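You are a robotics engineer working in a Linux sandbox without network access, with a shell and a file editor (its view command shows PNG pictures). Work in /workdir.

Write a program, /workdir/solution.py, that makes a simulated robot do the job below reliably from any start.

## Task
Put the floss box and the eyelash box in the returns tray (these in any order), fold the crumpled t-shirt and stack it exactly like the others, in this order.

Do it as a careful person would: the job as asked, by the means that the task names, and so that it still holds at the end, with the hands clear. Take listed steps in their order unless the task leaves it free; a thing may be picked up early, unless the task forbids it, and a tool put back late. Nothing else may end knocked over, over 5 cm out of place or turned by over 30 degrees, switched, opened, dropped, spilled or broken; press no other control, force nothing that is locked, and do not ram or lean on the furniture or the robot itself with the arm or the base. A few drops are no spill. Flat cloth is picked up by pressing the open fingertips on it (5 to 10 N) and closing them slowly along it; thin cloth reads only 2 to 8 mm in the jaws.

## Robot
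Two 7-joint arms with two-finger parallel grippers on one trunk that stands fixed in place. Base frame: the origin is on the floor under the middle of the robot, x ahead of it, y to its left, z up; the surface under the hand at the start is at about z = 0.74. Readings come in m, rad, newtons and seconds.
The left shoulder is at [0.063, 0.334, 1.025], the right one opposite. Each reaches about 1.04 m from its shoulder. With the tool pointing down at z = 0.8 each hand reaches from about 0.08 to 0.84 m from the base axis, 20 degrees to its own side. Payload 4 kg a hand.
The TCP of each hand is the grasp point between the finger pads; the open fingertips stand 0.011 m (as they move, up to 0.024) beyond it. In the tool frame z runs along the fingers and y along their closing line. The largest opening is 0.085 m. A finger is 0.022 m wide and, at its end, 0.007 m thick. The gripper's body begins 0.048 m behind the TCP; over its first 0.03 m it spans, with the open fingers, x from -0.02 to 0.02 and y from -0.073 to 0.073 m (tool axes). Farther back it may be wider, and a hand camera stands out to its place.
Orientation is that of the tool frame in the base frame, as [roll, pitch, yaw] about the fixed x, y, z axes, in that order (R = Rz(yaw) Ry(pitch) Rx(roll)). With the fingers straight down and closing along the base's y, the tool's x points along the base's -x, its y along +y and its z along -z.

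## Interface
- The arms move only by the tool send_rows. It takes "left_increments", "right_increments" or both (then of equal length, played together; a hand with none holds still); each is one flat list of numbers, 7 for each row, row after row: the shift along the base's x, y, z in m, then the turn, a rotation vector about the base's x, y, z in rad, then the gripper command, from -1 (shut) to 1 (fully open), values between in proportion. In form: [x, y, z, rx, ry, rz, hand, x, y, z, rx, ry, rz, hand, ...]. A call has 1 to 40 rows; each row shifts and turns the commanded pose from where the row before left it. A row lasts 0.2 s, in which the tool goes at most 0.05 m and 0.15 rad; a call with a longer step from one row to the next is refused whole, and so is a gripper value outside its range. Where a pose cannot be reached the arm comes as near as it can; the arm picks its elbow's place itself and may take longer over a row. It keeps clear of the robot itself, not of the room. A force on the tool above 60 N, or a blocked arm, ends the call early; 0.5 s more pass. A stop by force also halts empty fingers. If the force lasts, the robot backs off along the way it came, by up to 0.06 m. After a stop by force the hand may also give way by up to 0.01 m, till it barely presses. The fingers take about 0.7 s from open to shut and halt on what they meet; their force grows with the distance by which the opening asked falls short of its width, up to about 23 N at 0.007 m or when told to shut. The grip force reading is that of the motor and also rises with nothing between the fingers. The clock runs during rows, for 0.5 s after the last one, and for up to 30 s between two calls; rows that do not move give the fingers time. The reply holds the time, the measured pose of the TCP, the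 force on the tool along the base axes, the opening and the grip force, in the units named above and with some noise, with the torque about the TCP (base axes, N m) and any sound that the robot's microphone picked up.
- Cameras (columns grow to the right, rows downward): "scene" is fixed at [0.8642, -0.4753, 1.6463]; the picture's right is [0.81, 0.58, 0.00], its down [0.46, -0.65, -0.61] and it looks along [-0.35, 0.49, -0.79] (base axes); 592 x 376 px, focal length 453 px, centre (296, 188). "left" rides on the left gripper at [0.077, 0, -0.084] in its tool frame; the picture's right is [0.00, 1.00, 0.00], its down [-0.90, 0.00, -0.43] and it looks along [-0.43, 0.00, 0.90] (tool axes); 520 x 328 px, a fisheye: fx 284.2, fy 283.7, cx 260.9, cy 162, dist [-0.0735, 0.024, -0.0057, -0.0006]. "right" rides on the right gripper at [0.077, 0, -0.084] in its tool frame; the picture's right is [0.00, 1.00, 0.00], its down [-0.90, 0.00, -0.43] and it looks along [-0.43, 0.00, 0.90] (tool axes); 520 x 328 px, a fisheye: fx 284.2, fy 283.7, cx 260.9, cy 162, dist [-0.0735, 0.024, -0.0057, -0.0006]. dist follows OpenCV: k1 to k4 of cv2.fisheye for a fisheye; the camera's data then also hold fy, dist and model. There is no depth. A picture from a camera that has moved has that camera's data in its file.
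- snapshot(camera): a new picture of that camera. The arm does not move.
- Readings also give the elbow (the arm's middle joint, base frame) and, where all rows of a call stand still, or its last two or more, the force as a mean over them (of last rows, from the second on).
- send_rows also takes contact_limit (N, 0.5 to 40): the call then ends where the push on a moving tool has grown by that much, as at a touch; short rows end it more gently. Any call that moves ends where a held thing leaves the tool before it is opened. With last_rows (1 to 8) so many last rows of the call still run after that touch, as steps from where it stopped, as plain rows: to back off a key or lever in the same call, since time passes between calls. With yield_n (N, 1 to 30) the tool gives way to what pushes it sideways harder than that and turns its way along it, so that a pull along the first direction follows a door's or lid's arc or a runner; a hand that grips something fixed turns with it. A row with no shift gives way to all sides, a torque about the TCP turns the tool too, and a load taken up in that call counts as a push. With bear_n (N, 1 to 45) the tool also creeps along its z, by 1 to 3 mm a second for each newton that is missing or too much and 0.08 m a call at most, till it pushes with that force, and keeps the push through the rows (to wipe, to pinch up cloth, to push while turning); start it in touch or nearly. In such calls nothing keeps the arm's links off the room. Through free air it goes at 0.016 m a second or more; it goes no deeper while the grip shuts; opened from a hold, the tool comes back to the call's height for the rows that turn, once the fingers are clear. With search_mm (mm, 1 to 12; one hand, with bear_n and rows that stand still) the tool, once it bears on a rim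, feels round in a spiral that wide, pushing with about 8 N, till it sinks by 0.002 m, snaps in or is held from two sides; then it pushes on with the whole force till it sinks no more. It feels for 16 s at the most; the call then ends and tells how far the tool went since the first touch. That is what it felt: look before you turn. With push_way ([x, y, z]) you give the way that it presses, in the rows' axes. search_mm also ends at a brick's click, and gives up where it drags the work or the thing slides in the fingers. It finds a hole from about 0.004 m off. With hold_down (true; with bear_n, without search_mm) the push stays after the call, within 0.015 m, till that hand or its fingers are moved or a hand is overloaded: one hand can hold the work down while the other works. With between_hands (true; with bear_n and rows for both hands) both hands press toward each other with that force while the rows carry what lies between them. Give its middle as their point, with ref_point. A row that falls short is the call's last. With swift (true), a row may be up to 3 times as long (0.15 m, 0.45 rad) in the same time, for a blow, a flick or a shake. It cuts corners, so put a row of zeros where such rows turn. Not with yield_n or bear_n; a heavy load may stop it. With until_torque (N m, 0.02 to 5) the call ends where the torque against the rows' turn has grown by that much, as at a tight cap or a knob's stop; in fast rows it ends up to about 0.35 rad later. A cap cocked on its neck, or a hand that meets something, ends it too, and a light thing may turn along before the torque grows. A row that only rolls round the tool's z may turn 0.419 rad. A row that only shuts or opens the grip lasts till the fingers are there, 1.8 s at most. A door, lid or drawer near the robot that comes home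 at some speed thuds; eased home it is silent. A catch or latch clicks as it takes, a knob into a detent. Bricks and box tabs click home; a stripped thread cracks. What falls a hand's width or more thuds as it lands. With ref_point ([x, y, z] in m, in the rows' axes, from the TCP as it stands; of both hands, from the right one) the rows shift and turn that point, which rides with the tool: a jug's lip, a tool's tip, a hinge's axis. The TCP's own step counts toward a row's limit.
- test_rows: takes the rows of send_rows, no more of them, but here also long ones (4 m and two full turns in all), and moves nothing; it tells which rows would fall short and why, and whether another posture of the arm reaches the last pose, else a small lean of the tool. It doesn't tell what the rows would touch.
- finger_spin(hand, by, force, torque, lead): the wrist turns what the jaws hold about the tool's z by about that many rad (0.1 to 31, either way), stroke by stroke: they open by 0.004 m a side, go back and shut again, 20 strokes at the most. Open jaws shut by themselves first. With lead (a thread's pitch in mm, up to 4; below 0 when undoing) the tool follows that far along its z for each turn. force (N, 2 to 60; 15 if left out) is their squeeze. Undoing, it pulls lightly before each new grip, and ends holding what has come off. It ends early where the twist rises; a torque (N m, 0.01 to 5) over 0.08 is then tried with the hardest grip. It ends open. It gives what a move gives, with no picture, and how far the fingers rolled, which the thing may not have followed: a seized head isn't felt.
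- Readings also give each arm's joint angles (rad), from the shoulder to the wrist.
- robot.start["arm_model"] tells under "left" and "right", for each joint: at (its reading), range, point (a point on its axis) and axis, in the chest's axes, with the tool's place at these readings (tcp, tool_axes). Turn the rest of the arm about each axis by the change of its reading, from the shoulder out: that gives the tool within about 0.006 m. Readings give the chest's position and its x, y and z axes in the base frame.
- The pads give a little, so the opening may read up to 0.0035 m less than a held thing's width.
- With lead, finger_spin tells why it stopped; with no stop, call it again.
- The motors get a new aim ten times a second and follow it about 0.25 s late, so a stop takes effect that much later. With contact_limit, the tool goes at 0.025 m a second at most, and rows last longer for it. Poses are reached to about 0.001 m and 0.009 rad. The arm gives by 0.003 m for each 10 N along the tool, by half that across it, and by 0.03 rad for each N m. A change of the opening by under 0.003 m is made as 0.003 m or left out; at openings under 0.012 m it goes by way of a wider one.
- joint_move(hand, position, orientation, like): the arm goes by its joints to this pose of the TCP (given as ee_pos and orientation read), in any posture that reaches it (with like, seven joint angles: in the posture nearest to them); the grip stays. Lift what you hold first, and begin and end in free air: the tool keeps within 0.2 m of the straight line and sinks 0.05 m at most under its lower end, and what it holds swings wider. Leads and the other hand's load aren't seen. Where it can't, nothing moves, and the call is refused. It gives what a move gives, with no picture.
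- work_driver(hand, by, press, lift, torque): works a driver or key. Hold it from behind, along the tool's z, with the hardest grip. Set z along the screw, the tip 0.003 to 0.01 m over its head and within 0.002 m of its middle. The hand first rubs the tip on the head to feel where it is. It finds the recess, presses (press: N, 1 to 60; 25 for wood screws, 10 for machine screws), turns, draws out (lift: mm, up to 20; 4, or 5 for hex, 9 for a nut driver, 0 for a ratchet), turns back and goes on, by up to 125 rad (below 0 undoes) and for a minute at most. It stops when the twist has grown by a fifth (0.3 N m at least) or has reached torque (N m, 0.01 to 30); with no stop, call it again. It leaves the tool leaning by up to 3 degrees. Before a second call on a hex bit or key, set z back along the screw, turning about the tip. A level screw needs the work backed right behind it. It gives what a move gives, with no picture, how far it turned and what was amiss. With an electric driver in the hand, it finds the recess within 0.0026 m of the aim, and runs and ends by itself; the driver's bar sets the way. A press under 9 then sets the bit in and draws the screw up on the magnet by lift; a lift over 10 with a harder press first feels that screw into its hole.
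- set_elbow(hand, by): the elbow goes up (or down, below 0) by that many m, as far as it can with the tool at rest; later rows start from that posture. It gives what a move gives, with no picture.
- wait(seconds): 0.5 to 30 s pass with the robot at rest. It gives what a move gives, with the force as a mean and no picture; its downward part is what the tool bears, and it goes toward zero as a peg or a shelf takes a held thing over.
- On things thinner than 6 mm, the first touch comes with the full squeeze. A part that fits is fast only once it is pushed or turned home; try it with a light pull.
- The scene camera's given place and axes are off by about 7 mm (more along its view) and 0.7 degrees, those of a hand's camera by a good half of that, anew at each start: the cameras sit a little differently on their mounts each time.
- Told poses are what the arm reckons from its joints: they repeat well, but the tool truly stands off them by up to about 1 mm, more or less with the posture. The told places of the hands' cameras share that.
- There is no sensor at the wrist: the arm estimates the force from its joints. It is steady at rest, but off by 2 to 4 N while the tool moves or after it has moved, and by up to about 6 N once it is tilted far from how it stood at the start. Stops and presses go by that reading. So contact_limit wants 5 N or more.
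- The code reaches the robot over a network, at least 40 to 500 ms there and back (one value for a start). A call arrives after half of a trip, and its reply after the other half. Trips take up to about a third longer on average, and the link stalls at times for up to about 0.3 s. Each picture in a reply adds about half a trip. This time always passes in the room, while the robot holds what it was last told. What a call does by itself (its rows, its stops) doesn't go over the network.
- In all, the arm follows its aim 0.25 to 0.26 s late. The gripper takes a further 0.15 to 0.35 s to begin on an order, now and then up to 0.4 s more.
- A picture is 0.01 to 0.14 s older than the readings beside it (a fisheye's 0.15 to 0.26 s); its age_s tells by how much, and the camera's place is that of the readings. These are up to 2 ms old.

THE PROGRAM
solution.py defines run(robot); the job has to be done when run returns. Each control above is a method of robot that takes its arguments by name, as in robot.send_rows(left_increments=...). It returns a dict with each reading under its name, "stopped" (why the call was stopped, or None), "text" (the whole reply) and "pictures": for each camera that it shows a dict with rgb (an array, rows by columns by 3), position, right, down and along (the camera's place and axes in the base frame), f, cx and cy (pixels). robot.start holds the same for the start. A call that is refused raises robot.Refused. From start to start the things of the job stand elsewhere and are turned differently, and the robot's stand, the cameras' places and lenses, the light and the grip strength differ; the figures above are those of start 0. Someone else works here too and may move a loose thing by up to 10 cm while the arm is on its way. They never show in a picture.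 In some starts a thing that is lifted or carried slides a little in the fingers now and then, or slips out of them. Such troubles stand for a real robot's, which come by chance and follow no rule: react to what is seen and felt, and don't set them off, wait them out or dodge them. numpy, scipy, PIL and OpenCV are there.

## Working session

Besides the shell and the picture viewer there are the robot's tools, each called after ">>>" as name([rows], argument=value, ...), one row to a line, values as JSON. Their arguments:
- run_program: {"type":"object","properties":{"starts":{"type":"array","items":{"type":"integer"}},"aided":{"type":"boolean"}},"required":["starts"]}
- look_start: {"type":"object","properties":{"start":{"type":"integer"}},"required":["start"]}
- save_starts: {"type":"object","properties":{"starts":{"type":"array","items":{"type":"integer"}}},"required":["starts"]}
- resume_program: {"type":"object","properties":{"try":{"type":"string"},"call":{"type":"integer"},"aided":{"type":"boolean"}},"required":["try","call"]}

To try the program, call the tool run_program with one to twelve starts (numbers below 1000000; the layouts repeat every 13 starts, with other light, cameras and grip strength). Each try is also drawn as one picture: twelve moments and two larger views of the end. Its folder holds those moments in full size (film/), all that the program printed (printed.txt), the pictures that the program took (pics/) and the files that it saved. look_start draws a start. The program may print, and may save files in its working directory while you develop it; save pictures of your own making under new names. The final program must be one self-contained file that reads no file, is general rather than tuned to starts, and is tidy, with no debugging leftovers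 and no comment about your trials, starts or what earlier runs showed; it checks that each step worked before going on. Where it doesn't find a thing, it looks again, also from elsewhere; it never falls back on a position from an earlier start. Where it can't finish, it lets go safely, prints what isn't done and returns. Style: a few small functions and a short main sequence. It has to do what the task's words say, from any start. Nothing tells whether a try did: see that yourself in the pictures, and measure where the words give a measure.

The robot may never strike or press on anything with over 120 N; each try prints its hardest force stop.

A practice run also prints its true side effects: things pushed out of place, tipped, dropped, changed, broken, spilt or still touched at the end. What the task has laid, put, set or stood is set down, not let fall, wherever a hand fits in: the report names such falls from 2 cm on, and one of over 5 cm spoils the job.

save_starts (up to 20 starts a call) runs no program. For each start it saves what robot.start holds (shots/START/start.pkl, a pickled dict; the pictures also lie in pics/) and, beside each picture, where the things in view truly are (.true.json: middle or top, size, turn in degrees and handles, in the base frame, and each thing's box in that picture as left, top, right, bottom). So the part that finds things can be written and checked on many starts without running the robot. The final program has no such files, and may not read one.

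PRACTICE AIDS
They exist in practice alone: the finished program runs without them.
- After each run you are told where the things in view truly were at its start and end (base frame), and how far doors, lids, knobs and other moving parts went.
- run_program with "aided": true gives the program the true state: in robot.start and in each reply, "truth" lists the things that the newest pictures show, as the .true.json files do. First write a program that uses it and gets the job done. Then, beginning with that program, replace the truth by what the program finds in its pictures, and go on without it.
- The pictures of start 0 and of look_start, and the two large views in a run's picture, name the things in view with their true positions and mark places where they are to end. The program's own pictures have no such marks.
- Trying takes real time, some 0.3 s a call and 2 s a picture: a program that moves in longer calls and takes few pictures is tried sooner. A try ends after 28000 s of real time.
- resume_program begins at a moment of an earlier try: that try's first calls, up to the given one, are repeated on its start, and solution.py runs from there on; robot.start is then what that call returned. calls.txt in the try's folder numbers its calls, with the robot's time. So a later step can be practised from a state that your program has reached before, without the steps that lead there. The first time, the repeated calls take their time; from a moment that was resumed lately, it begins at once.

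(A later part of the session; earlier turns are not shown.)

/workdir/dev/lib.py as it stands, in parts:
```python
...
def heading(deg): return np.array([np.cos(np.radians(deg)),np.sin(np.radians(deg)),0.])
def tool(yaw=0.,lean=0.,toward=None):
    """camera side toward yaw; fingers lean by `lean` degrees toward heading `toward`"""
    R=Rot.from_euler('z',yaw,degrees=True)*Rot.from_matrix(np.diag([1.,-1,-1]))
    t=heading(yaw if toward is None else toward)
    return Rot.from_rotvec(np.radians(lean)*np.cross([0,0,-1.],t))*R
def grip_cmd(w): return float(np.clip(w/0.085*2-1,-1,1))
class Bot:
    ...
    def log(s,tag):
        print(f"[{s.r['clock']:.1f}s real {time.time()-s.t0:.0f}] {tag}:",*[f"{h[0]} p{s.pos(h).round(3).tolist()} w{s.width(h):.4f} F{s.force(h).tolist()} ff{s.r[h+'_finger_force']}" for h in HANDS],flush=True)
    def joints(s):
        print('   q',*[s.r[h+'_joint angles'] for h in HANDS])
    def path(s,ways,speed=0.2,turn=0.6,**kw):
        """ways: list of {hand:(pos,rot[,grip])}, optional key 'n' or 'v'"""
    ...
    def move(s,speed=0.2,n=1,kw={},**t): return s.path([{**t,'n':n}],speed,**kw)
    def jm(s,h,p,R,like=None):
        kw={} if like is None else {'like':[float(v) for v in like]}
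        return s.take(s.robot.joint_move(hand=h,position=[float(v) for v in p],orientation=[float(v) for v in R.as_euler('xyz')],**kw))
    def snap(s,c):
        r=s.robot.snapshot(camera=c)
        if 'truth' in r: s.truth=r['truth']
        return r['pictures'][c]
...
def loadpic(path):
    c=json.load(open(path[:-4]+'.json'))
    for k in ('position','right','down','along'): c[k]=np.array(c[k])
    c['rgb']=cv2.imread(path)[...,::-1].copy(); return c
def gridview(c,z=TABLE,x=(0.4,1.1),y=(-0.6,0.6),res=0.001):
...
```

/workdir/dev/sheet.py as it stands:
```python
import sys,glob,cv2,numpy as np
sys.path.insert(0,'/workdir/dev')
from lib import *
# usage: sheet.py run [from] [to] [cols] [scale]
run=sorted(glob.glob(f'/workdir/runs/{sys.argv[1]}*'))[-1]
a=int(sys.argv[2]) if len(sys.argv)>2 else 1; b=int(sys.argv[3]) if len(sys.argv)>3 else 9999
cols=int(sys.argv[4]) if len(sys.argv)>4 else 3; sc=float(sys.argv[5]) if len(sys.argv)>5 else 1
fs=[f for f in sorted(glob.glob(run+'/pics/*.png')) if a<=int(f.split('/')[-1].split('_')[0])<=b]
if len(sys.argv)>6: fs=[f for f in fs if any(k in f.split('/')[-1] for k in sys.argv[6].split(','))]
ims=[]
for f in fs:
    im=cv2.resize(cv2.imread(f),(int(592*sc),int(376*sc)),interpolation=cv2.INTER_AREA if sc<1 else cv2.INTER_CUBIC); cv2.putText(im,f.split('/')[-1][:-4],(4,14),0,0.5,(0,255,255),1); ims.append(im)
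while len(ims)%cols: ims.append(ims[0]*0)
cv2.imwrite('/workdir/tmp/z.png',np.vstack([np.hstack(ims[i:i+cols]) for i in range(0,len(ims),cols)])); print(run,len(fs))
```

View /workdir/tmp/z.png

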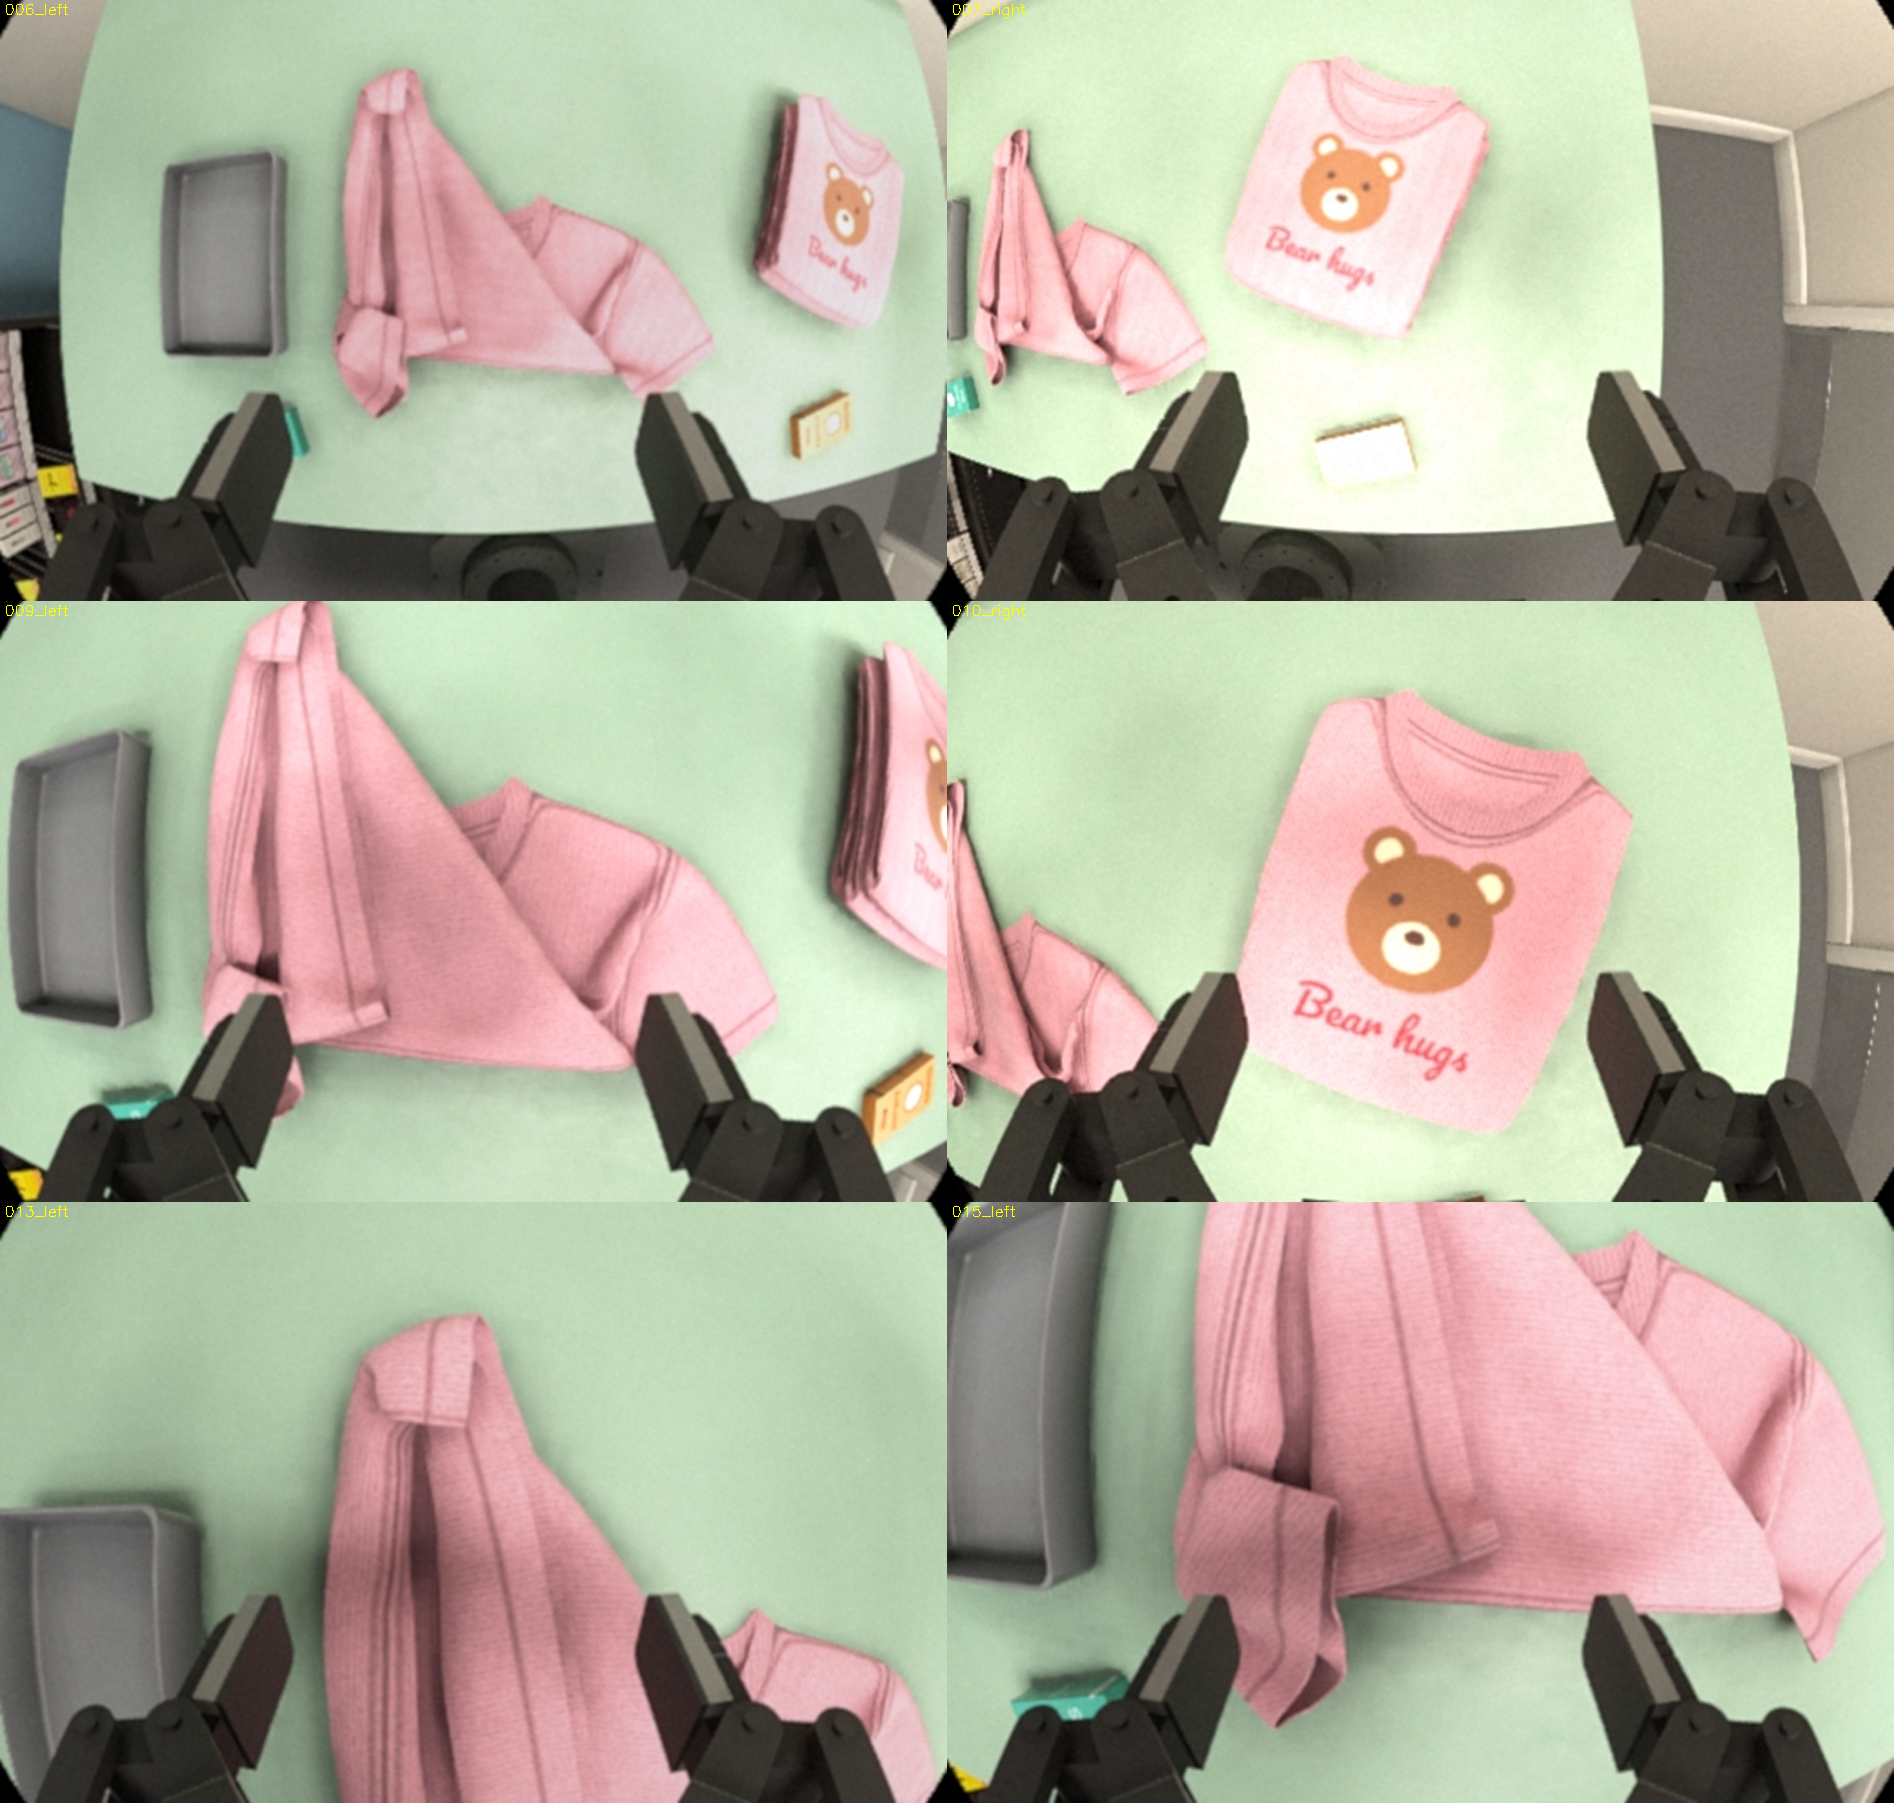

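```bash
cd /workdir; cat >> dev/lib.py <<'EOF'
def reach_of(w):
    """how far the fingertips stand beyond the TCP at opening w"""
    return 0.0245-0.057*(1-np.sqrt(1-((w/2-0.0055)/0.057)**2))
def at_tip(tip,R,w=0.):
    """TCP for the fingertips' lowest point at height tip[2], middle over tip[:2]"""
    M=R.as_matrix(); p=np.array(tip,float)-M[:,2]*reach_of(w)
    p[2]+=0.011*abs(M[2,0])+(w/2+0.007)*abs(M[2,1])
    return p
def shirt(b):
    for t in b.truth:
        if t['name']=='pink t-shirt':
            print('   shirt',t['own_corners'],'neck',t['neck'],'open',t['lies_open'],'top',t['top_z'],{k:v for k,v in t.items() if k not in('name','own_corners','neck','lies_open','top_z','centre','corners','box')}); return t
EOF
cat > /workdir/solution.py <<'EOF'
import sys; sys.path.insert(0,'/workdir/dev')
from lib import *
def run(robot):
    b=Bot(robot)
    R=tool(0,32); tip=np.array([0.915,0.188,0.742]); w=0.07
    b.move(left=(at_tip(tip+[0,0,0.07],R,w),R,grip_cmd(w))); b.log('over')
    b.snap('left')
    b.move(left=(at_tip(tip,R,w),R),speed=0.08); b.log('down')
    b.snap('left')
    b.path([{'left':(at_tip(tip,R,x),R,grip_cmd(x)),'n':2} for x in (0.055,0.04,0.02,0.)]+[{'left':(None,None),'n':3}]); b.log('shut')
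    b.snap('left'); b.snap('scene'); shirt(b)
    b.move(left=([0.8,0.15,0.95],R),speed=0.12); b.log('lift')
    b.snap('scene'); shirt(b)
    b.move(left=([0.68,0.1,1.33],tool(0,50)),right=([0.6,-0.3,1.0],tool(90,60)),speed=0.15); b.log('lift'); b.joints()
    b.snap('scene'); b.snap('left'); b.snap('right'); shirt(b)
EOF
```

```text
(no output)
```

>>> resume_program(try="004_start0", call=12, aided=true)

```text
start 0: the program ran to its end; ended at 42 s after 13 calls; force stops 0; side effects: bear tee is still touched; picture: runs/005_start0/film.png
truly, at the start (base frame, m): floss box middle [0.592, 0.32, 0.752], turned 15.0 degrees; returns top [0.767, 0.358, 0.744], turned -89.0 degrees; eyelash box middle [0.583, -0.277, 0.75], turned -165.0 degrees; pink t-shirt middle [0.746, 0.118, 0.752], its own corners (two of the hem, then the upper outer ends) [[0.893, 0.18, 0.762], [0.693, 0.121, 0.771], [0.688, -0.119, 0.741], [0.626, 0.206, 0.753]], the middle of its top edge [0.801, 0.107, 0.742], 42% lying open; returns tray middle [0.767, 0.358, 0.76], turned -89.0 degrees; folded pink t-shirt middle [0.824, -0.273, 0.792], turned -111.0 degrees; folded pink t-shirt middle [0.821, -0.273, 0.771], turned -110.0 degrees; folded pink t-shirt middle [0.825, -0.278, 0.75], turned -112.0 degrees
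truly, at the end (base frame, m): floss box middle [0.592, 0.32, 0.752], turned 15.0 degrees; returns top [0.767, 0.358, 0.744], turned -89.0 degrees; eyelash box middle [0.583, -0.277, 0.75], turned -165.0 degrees; pink t-shirt middle [0.664, 0.104, 1.108], its own corners (two of the hem, then the upper outer ends) [[0.679, 0.098, 1.345], [0.647, 0.095, 1.121], [0.586, 0.071, 0.897], [0.595, 0.118, 1.044]], the middle of its top edge [0.715, 0.129, 0.944], 12% lying open; folded pink t-shirt middle [0.824, -0.273, 0.792], turned -111.0 degrees; folded pink t-shirt middle [0.821, -0.273, 0.771], turned -110.0 degrees; folded pink t-shirt middle [0.825, -0.278, 0.75], turned -112.0 degrees
[27.3s real 2] over: l p[0.907, 0.189, 0.831] w0.0700 F[0.5, 0.8, 0.6] ff0.0 r p[0.8, -0.269, 0.95] w0.0853 F[0.6, 3.6, -0.3] ff0.0
[29.5s real 15] down: l p[0.906, 0.187, 0.762] w0.0700 F[0.7, 1.6, 1.2] ff0.0 r p[0.8, -0.269, 0.95] w0.0853 F[0.9, 3.3, 0.0] ff0.0
[33.7s real 78] shut: l p[0.902, 0.188, 0.77] w0.0076 F[-0.6, 1.3, 1.6] ff13.2 r p[0.8, -0.269, 0.95] w0.0853 F[0.9, 3.4, 0.0] ff0.1
   shirt [[0.905, 0.185, 0.785], [0.7, 0.122, 0.77], [0.687, -0.118, 0.741], [0.632, 0.209, 0.754]] neck [0.804, 0.106, 0.742] open 0.39 top 0.789 {}
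[37.0s real 123] lift: l p[0.8, 0.15, 0.949] w0.0072 F[-0.3, 2.4, -1.3] ff12.2 r p[0.8, -0.269, 0.95] w0.0853 F[0.6, 3.2, -0.1] ff0.0
   shirt [[0.804, 0.147, 0.964], [0.697, 0.106, 0.77], [0.687, -0.118, 0.741], [0.63, 0.214, 0.741]] neck [0.805, 0.106, 0.742] open 0.34 top 0.968 {}
[40.7s real 166] lift: l p[0.681, 0.101, 1.33] w0.0072 F[-0.4, 1.7, -1.0] ff12.2 r p[0.6, -0.3, 0.999] w0.0853 F[-0.1, 1.2, -2.2] ff0.1
   q [0.457, 0.379, -0.152, 0.831, 0.527, 1.192, -0.579] [-0.902, 1.21, -1.309, 1.208, 0.084, 1.312, 1.545]
   shirt [[0.679, 0.098, 1.345], [0.651, 0.095, 1.12], [0.595, 0.071, 0.895], [0.599, 0.119, 1.042]] neck [0.722, 0.128, 0.944] open 0.12 top 1.355 {}
```

```bash
cd /workdir; python3 dev/sheet.py 005 1 99 3 1.1
```

```text
/workdir/runs/005_start0 9
```

View /workdir/tmp/z.png

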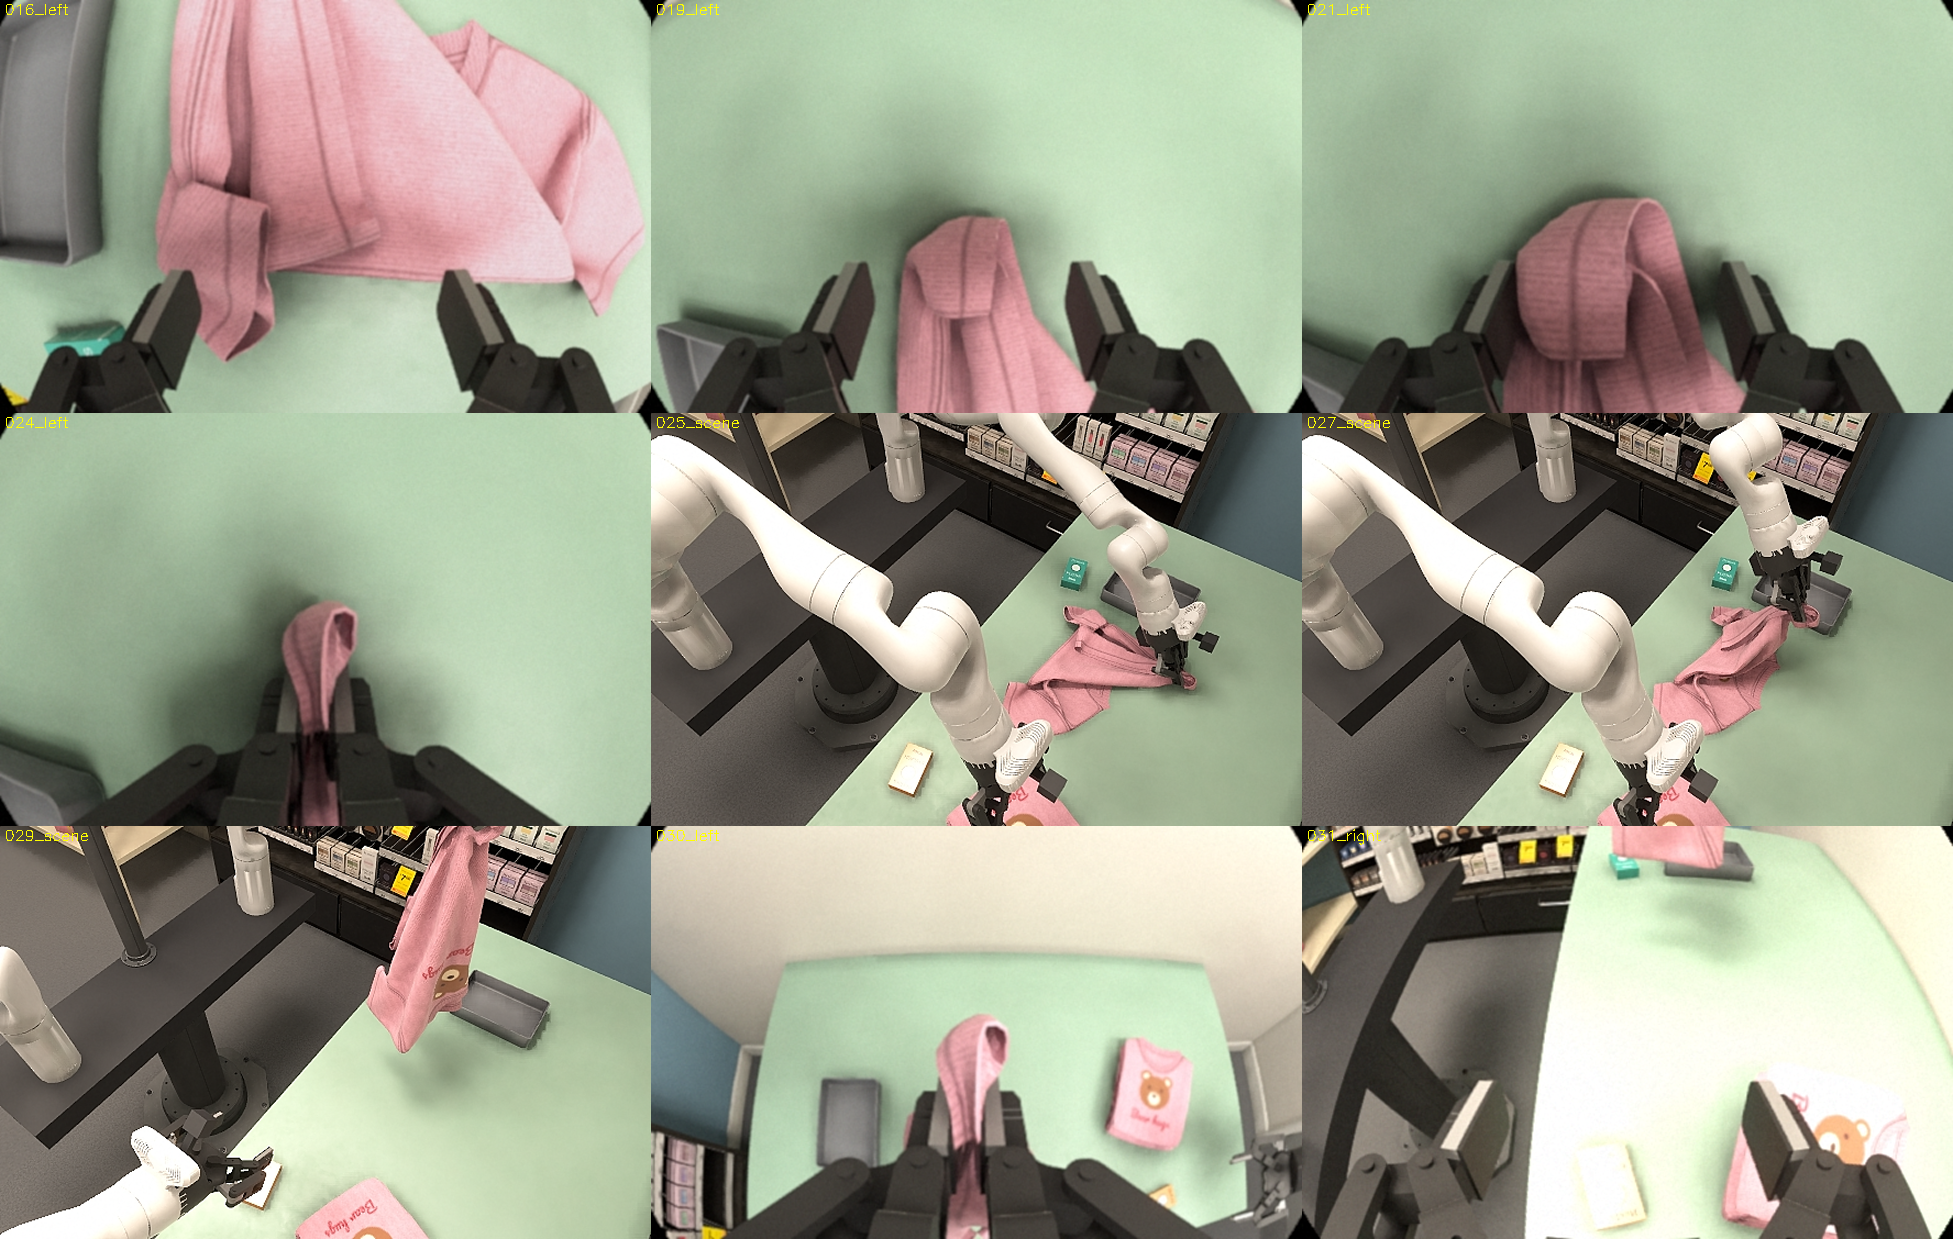

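```bash
cd /workdir; python3 -c "
import sys; sys.path.insert(0,'dev')
from lib import *
ims=[]
pick=[0,1,2,3,4,5,19,7,8,9,10,11,12]
for i in pick:
    c=loadpic(f'shots/{i}/pics/000_scene.png')
    im=gridview(c,x=(0.4,1.25),y=(-0.7,0.7),res=0.0028)
    cv2.putText(im,str(i),(30,40),0,0.8,(255,255,0),2)
    ims.append(im)
while len(ims)%4: ims.append(ims[0]*0)
cv2.imwrite('tmp/z.png',np.vstack([np.hstack(ims[i:i+4]) for i in range(0,len(ims),4)])[...,::-1])
"
```

```text
(no output)
```

View /workdir/tmp/z.png

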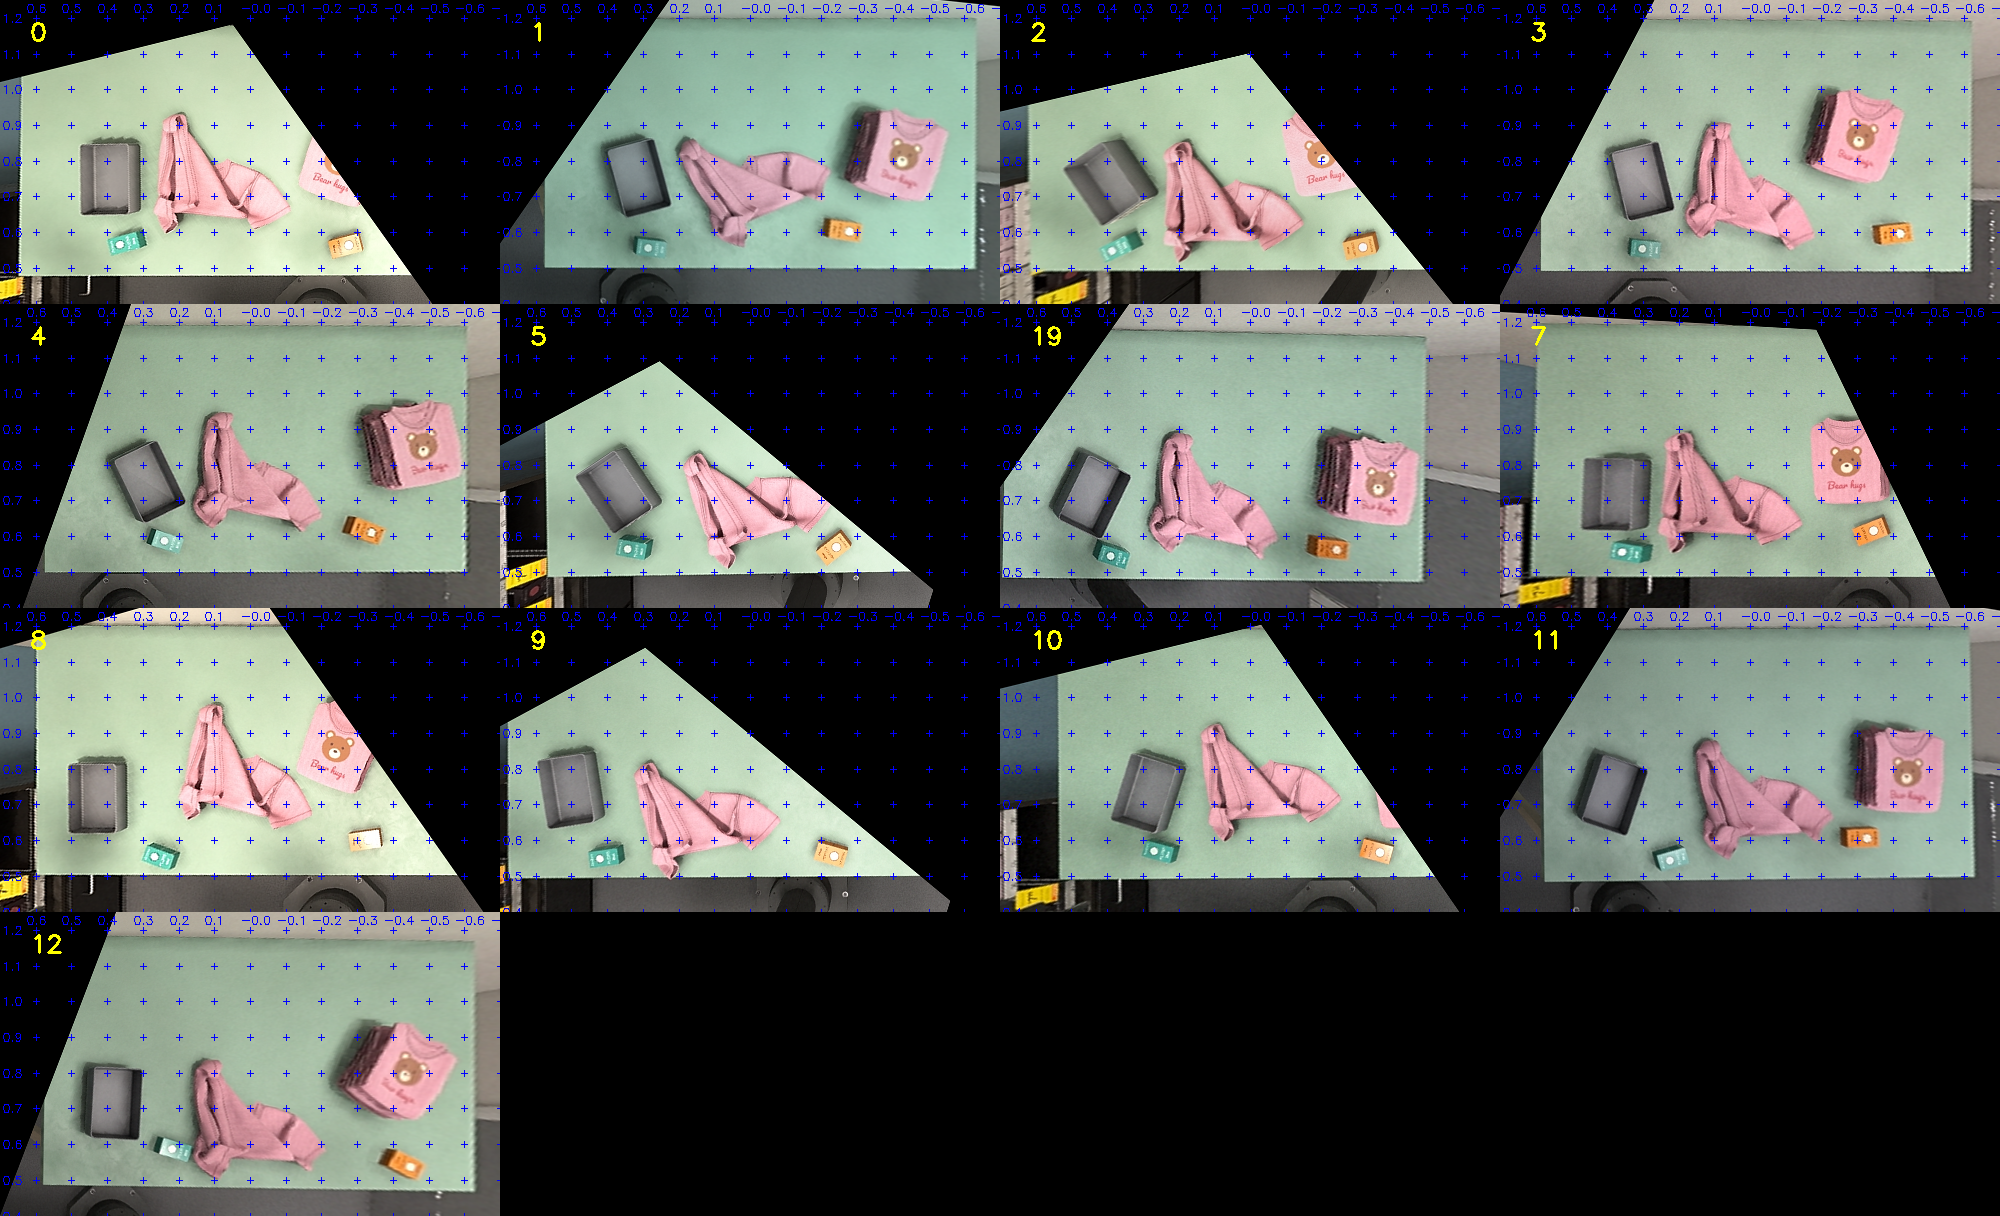

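```bash
cd /workdir; cat >> dev/lib.py <<'EOF'
def things(b): return {t['name']:t for t in b.truth}
def wrap(a,period=360.): return (a+period/2)%period-period/2
def carry_box(b,h,c,yaw,w,to,to_yaw,lean=20):
    R=tool(yaw,lean); R2=tool(to_yaw,lean); up=np.array([0,0,0.06])
    p=at_tip([c[0],c[1],0.743],R,w); q=at_tip([to[0],to[1],to[2]+0.0035],R2,w)
    b.path([{h:(p+up*1.5,R,grip_cmd(w+0.025))},{h:(p,R),'v':0.12},{h:(None,None,-1.),'n':2},{h:(None,None),'n':2}],0.24,0.72); b.log('box grip')
    b.path([{h:(p+up,R)},{h:(q+up,R2)},{h:(q,R2),'v':0.1}],0.24,0.72); b.log('box down')
    b.path([{h:(None,None,grip_cmd(w+0.008)),'n':1},{h:(None,None),'n':2},{h:(q+up*2.5,R2)}],0.24)
def boxes_truth(b):
    b.truth=b.robot.start['truth']; T=things(b)
    b.jm('left',[0.55,0.33,1.05],tool(0,10),like=[0,0.6,0,1.3,0,1.2,0])
    b.jm('right',[0.55,-0.33,1.05],tool(0,10),like=[0,0.6,0,1.3,0,1.2,0])
    e=T['eyelash box']; f=T['floss box']; t=T['returns tray']; ty=wrap(t['yaw']+90,180); tc=np.array(t['centre']); tc[2]=0.744
    spot=[0.555,-0.29,0.74]
    carry_box(b,'right',e['centre'],wrap(e['yaw']+90+70,180)-70,0.05,spot,-55,lean=0)
    b.move(right=([0.5,-0.5,1.05],tool(0,10)),speed=0.24)
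    carry_box(b,'left',spot,-55,0.05,tc-0.04*heading(ty),ty-90)
    carry_box(b,'left',f['centre'],wrap(f['yaw']+90+70,180)-70,0.045,tc+0.039*heading(ty),ty)
def pinch(b,grabs,w=0.06,z=0.7405,hover=0.06):
    """grabs: {hand:(xy,R)}"""
    tips={h:np.array([g[0][0],g[0][1],g[0][2] if len(g[0])>2 else z]) for h,g in grabs.items()}
    b.path([{h:(at_tip(tips[h]+[0,0,hover],g[1],w),g[1],grip_cmd(w)) for h,g in grabs.items()}],0.24,0.72)
    b.path([{**{h:(at_tip(tips[h],g[1],w),g[1]) for h,g in grabs.items()},'v':0.15}]+[{h:(at_tip(tips[h],g[1],x),g[1],grip_cmd(x)) for h,g in grabs.items()} for x in np.linspace(w,0,5)[1:]]+[{**{h:(None,None) for h in grabs},'n':1}])
    b.log('pinched')
EOF
cat > /workdir/solution.py <<'EOF'
import sys; sys.path.insert(0,'/workdir/dev')
from lib import *
def run(robot):
    b=Bot(robot)
    boxes_truth(b)
    b.move(left=([0.66,0.1,1.1],tool(0,25)),right=([0.6,-0.33,1.05],tool(0,25)),speed=0.24); b.snap('left')
    oc=np.array(shirt(b)['own_corners']); d=oc[0]-oc[2]; a=np.degrees(np.arctan2(d[1],d[0]))-55.6
    Q=Rot.from_euler('z',a,degrees=True); M=lambda p:(Q.apply(np.r_[p,0]-[0.688,-0.119,0])+oc[2])[:2]
    s2=M([0.638,0.205]); s1=M([0.682,-0.108])
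    pinch(b,{'left':(s2,tool(a,0)),'right':(s1,tool(a+55,0))},w=0.06)
    b.snap('left'); b.snap('right')
    yc=0.07 if oc[2][1]>-0.15 else 0.03
    b.path([{'left':([0.66,yc+0.17,0.95],tool(0,0)),'right':([0.66,yc-0.17,0.95],tool(30,0))},
            {'left':([0.72,yc+0.22,1.17],tool(0,35)),'right':([0.72,yc-0.22,1.17],tool(0,35))}],0.2); b.log('up')
    b.snap('scene'); shirt(b)
EOF
```

```text
(no output)
```

>>> run_program(starts=[0,3], aided=true)

```text
start 0: the program ran to its end; ended at 74 s after 20 calls; force stops 0; side effects: bear tee is still touched; picture: runs/006_start0/film.png
truly, at the start (base frame, m): floss box middle [0.592, 0.32, 0.752], turned 15.0 degrees; returns top [0.767, 0.358, 0.744], turned -89.0 degrees; eyelash box middle [0.583, -0.277, 0.75], turned -165.0 degrees; pink t-shirt middle [0.746, 0.118, 0.752], its own corners (two of the hem, then the upper outer ends) [[0.893, 0.18, 0.762], [0.693, 0.121, 0.771], [0.688, -0.119, 0.741], [0.626, 0.206, 0.753]], the middle of its top edge [0.801, 0.107, 0.742], 42% lying open; returns tray middle [0.767, 0.358, 0.76], turned -89.0 degrees; folded pink t-shirt middle [0.824, -0.273, 0.792], turned -111.0 degrees; folded pink t-shirt middle [0.821, -0.273, 0.771], turned -110.0 degrees; folded pink t-shirt middle [0.825, -0.278, 0.75], turned -112.0 degrees
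truly, at the end (base frame, m): floss box middle [0.806, 0.358, 0.756], turned 91.0 degrees; returns top [0.767, 0.358, 0.744], turned -89.0 degrees; eyelash box middle [0.726, 0.355, 0.754], turned -179.0 degrees; pink t-shirt middle [0.756, 0.075, 1.073], its own corners (two of the hem, then the upper outer ends) [[0.765, 0.238, 0.874], [0.73, -0.083, 0.877], [0.732, -0.15, 1.145], [0.721, 0.29, 1.148]], the middle of its top edge [0.763, 0.077, 1.073], 16% lying open; folded pink t-shirt middle [0.824, -0.273, 0.792], turned -111.0 degrees; folded pink t-shirt middle [0.821, -0.273, 0.771], turned -110.0 degrees; returns tray middle [0.767, 0.358, 0.76], turned -89.0 degrees
[21.4s real 24] box grip: l p[0.55, 0.33, 1.05] w0.0853 F[2.1, 0.4, -0.5] ff0.0 r p[0.583, -0.277, 0.764] w0.0492 F[1.3, 0.6, -0.5] ff22.4
[23.6s real 28] box down: l p[0.55, 0.33, 1.05] w0.0853 F[1.9, 0.9, 0.2] ff0.1 r p[0.555, -0.29, 0.764] w0.0492 F[0.8, 0.7, 0.4] ff22.7
[34.9s real 42] box grip: l p[0.552, -0.283, 0.767] w0.0492 F[0.9, 1.1, -0.9] ff22.5 r p[0.5, -0.499, 1.049] w0.0580 F[1.5, 1.2, -1.6] ff0.1
[39.5s real 50] box down: l p[0.726, 0.364, 0.771] w0.0492 F[0.7, 0.8, 0.7] ff22.8 r p[0.5, -0.5, 1.049] w0.0580 F[1.7, 1.3, -1.5] ff0.0
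[46.5s real 59] box grip: l p[0.59, 0.328, 0.767] w0.0444 F[0.0, 0.1, 0.2] ff22.3 r p[0.5, -0.499, 1.049] w0.0580 F[1.9, 1.2, -1.7] ff0.1
[50.1s real 65] box down: l p[0.798, 0.358, 0.772] w0.0444 F[1.0, 2.6, 0.9] ff22.3 r p[0.5, -0.499, 1.049] w0.0580 F[2.2, 1.2, -1.5] ff0.0
   shirt [[0.893, 0.18, 0.762], [0.693, 0.121, 0.771], [0.688, -0.119, 0.741], [0.626, 0.206, 0.753]] neck [0.801, 0.107, 0.742] open 0.42 top 0.788 {}
[70.0s real 202] pinched: l p[0.638, 0.205, 0.765] w0.0040 F[0.6, 0.4, -1.2] ff3.8 r p[0.682, -0.108, 0.766] w0.0048 F[-0.1, 3.3, 3.6] ff4.5
[73.8s real 244] up: l p[0.72, 0.29, 1.169] w0.0040 F[-0.9, 1.7, -1.4] ff3.8 r p[0.72, -0.149, 1.168] w0.0048 F[0.1, 3.8, -0.8] ff4.6
   shirt [[0.789, 0.238, 0.875], [0.734, -0.08, 0.877], [0.732, -0.15, 1.146], [0.721, 0.29, 1.148]] neck [0.763, 0.077, 1.073] open 0.17 top 1.185 {}

start 3: the program ran to its end; ended at 79 s after 20 calls; force stops 0; side effects: bear tee is still touched; picture: runs/006_start3/film.png
truly, at the start (base frame, m): floss box middle [0.562, 0.297, 0.752], turned -5.0 degrees; returns top [0.746, 0.31, 0.744], turned -76.0 degrees; eyelash box middle [0.604, -0.387, 0.75], turned -173.0 degrees; pink t-shirt middle [0.701, 0.046, 0.752], its own corners (two of the hem, then the upper outer ends) [[0.856, 0.083, 0.762], [0.649, 0.058, 0.771], [0.603, -0.178, 0.741], [0.597, 0.153, 0.753]], the middle of its top edge [0.753, 0.026, 0.742], 42% lying open; returns tray middle [0.746, 0.31, 0.76], turned -76.0 degrees
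truly, at the end (base frame, m): floss box middle [0.785, 0.318, 0.756], turned 104.0 degrees; returns top [0.746, 0.31, 0.744], turned -76.0 degrees; eyelash box middle [0.707, 0.3, 0.754], turned -166.0 degrees; pink t-shirt middle [0.758, 0.04, 1.079], its own corners (two of the hem, then the upper outer ends) [[0.78, 0.203, 0.883], [0.721, -0.112, 0.882], [0.731, -0.19, 1.148], [0.721, 0.25, 1.147]], the middle of its top edge [0.757, 0.041, 1.082], 17% lying open; folded pink t-shirt middle [0.872, -0.253, 0.792], turned -107.0 degrees; returns tray middle [0.746, 0.31, 0.76], turned -76.0 degrees; folded pink t-shirt middle [0.869, -0.257, 0.771], turned -106.0 degrees
[22.6s real 25] box grip: l p[0.55, 0.33, 1.05] w0.0853 F[0.0, 1.3, 2.1] ff0.0 r p[0.604, -0.387, 0.764] w0.0489 F[0.6, 1.1, -0.6] ff25.7
[25.1s real 30] box down: l p[0.55, 0.33, 1.05] w0.0853 F[-0.3, 0.5, 1.0] ff0.0 r p[0.556, -0.29, 0.764] w0.0489 F[-0.1, 1.4, 0.4] ff25.5
[36.4s real 42] box grip: l p[0.551, -0.283, 0.766] w0.0489 F[-0.9, 0.5, 1.1] ff25.6 r p[0.501, -0.501, 1.049] w0.0580 F[0.0, -0.1, 0.4] ff0.1
[40.7s real 49] box down: l p[0.705, 0.308, 0.771] w0.0489 F[0.5, 1.2, 1.8] ff25.9 r p[0.501, -0.501, 1.049] w0.0580 F[-0.1, -0.3, 0.8] ff0.1
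[48.1s real 58] box grip: l p[0.562, 0.305, 0.767] w0.0445 F[-0.7, 2.0, 2.0] ff21.7 r p[0.501, -0.501, 1.049] w0.0580 F[-0.9, 0.5, -0.7] ff0.0
[52.6s real 65] box down: l p[0.777, 0.317, 0.772] w0.0445 F[-1.0, 1.7, 1.7] ff21.3 r p[0.501, -0.501, 1.05] w0.0580 F[-0.4, -0.2, -0.8] ff0.0
   shirt [[0.856, 0.083, 0.762], [0.649, 0.058, 0.771], [0.603, -0.178, 0.741], [0.597, 0.153, 0.753]] neck [0.753, 0.026, 0.742] open 0.42 top 0.788 {}
[74.3s real 203] pinched: l p[0.609, 0.149, 0.766] w0.0029 F[-2.4, 1.6, 1.3] ff25.2 r p[0.6, -0.167, 0.766] w0.0044 F[0.4, 0.0, 1.0] ff6.7
[78.2s real 246] up: l p[0.72, 0.249, 1.168] w0.0031 F[-0.7, 0.9, -0.7] ff25.8 r p[0.72, -0.189, 1.168] w0.0044 F[0.8, -0.3, -0.7] ff7.3
   shirt [[0.795, 0.204, 0.884], [0.761, -0.115, 0.879], [0.731, -0.19, 1.148], [0.721, 0.25, 1.147]] neck [0.762, 0.041, 1.082] open 0.18 top 1.186 {}
```

View /workdir/runs/006_start3/film.png

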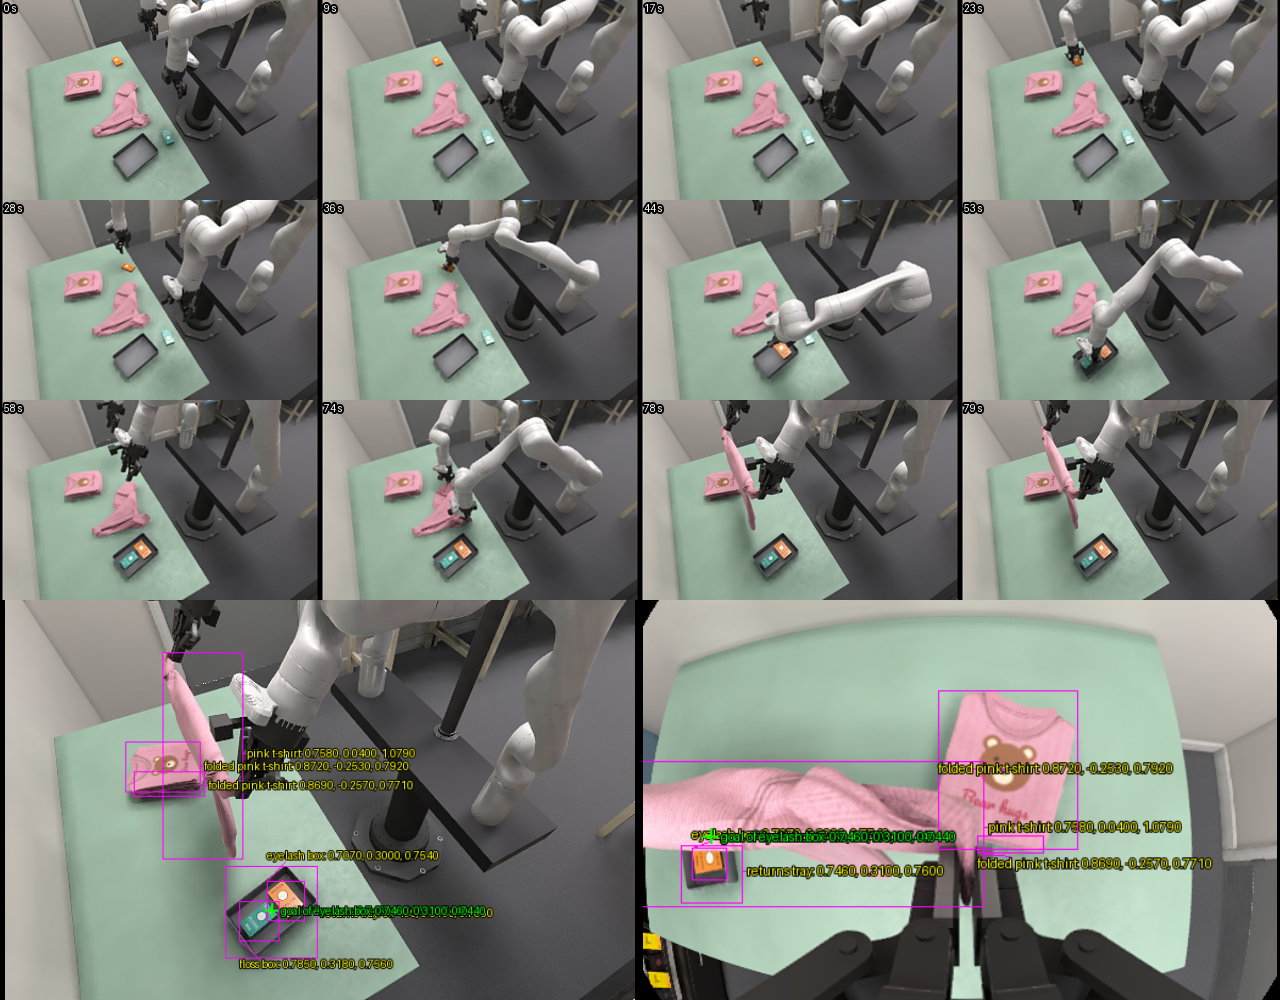

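```bash
cd /workdir; python3 dev/sheet.py 006_start0 1 99 4 0.8; cp tmp/z.png tmp/a.png;  python3 dev/sheet.py 006_start3 1 99 4 0.8; python3 -c "
import cv2,numpy as np
cv2.imwrite('tmp/z.png',np.vstack([cv2.imread('tmp/a.png'),cv2.imread('tmp/z.png')]))"; cat runs/006_start0/calls.txt | tail -8
```

```text
/workdir/runs/006_start0 4
/workdir/runs/006_start3 4
13 54.8 s send_rows
14 55.0 s snapshot
15 57.8 s send_rows
16 70.0 s send_rows
17 70.2 s snapshot
18 70.5 s snapshot
19 73.8 s send_rows
20 74.0 s snapshot
```

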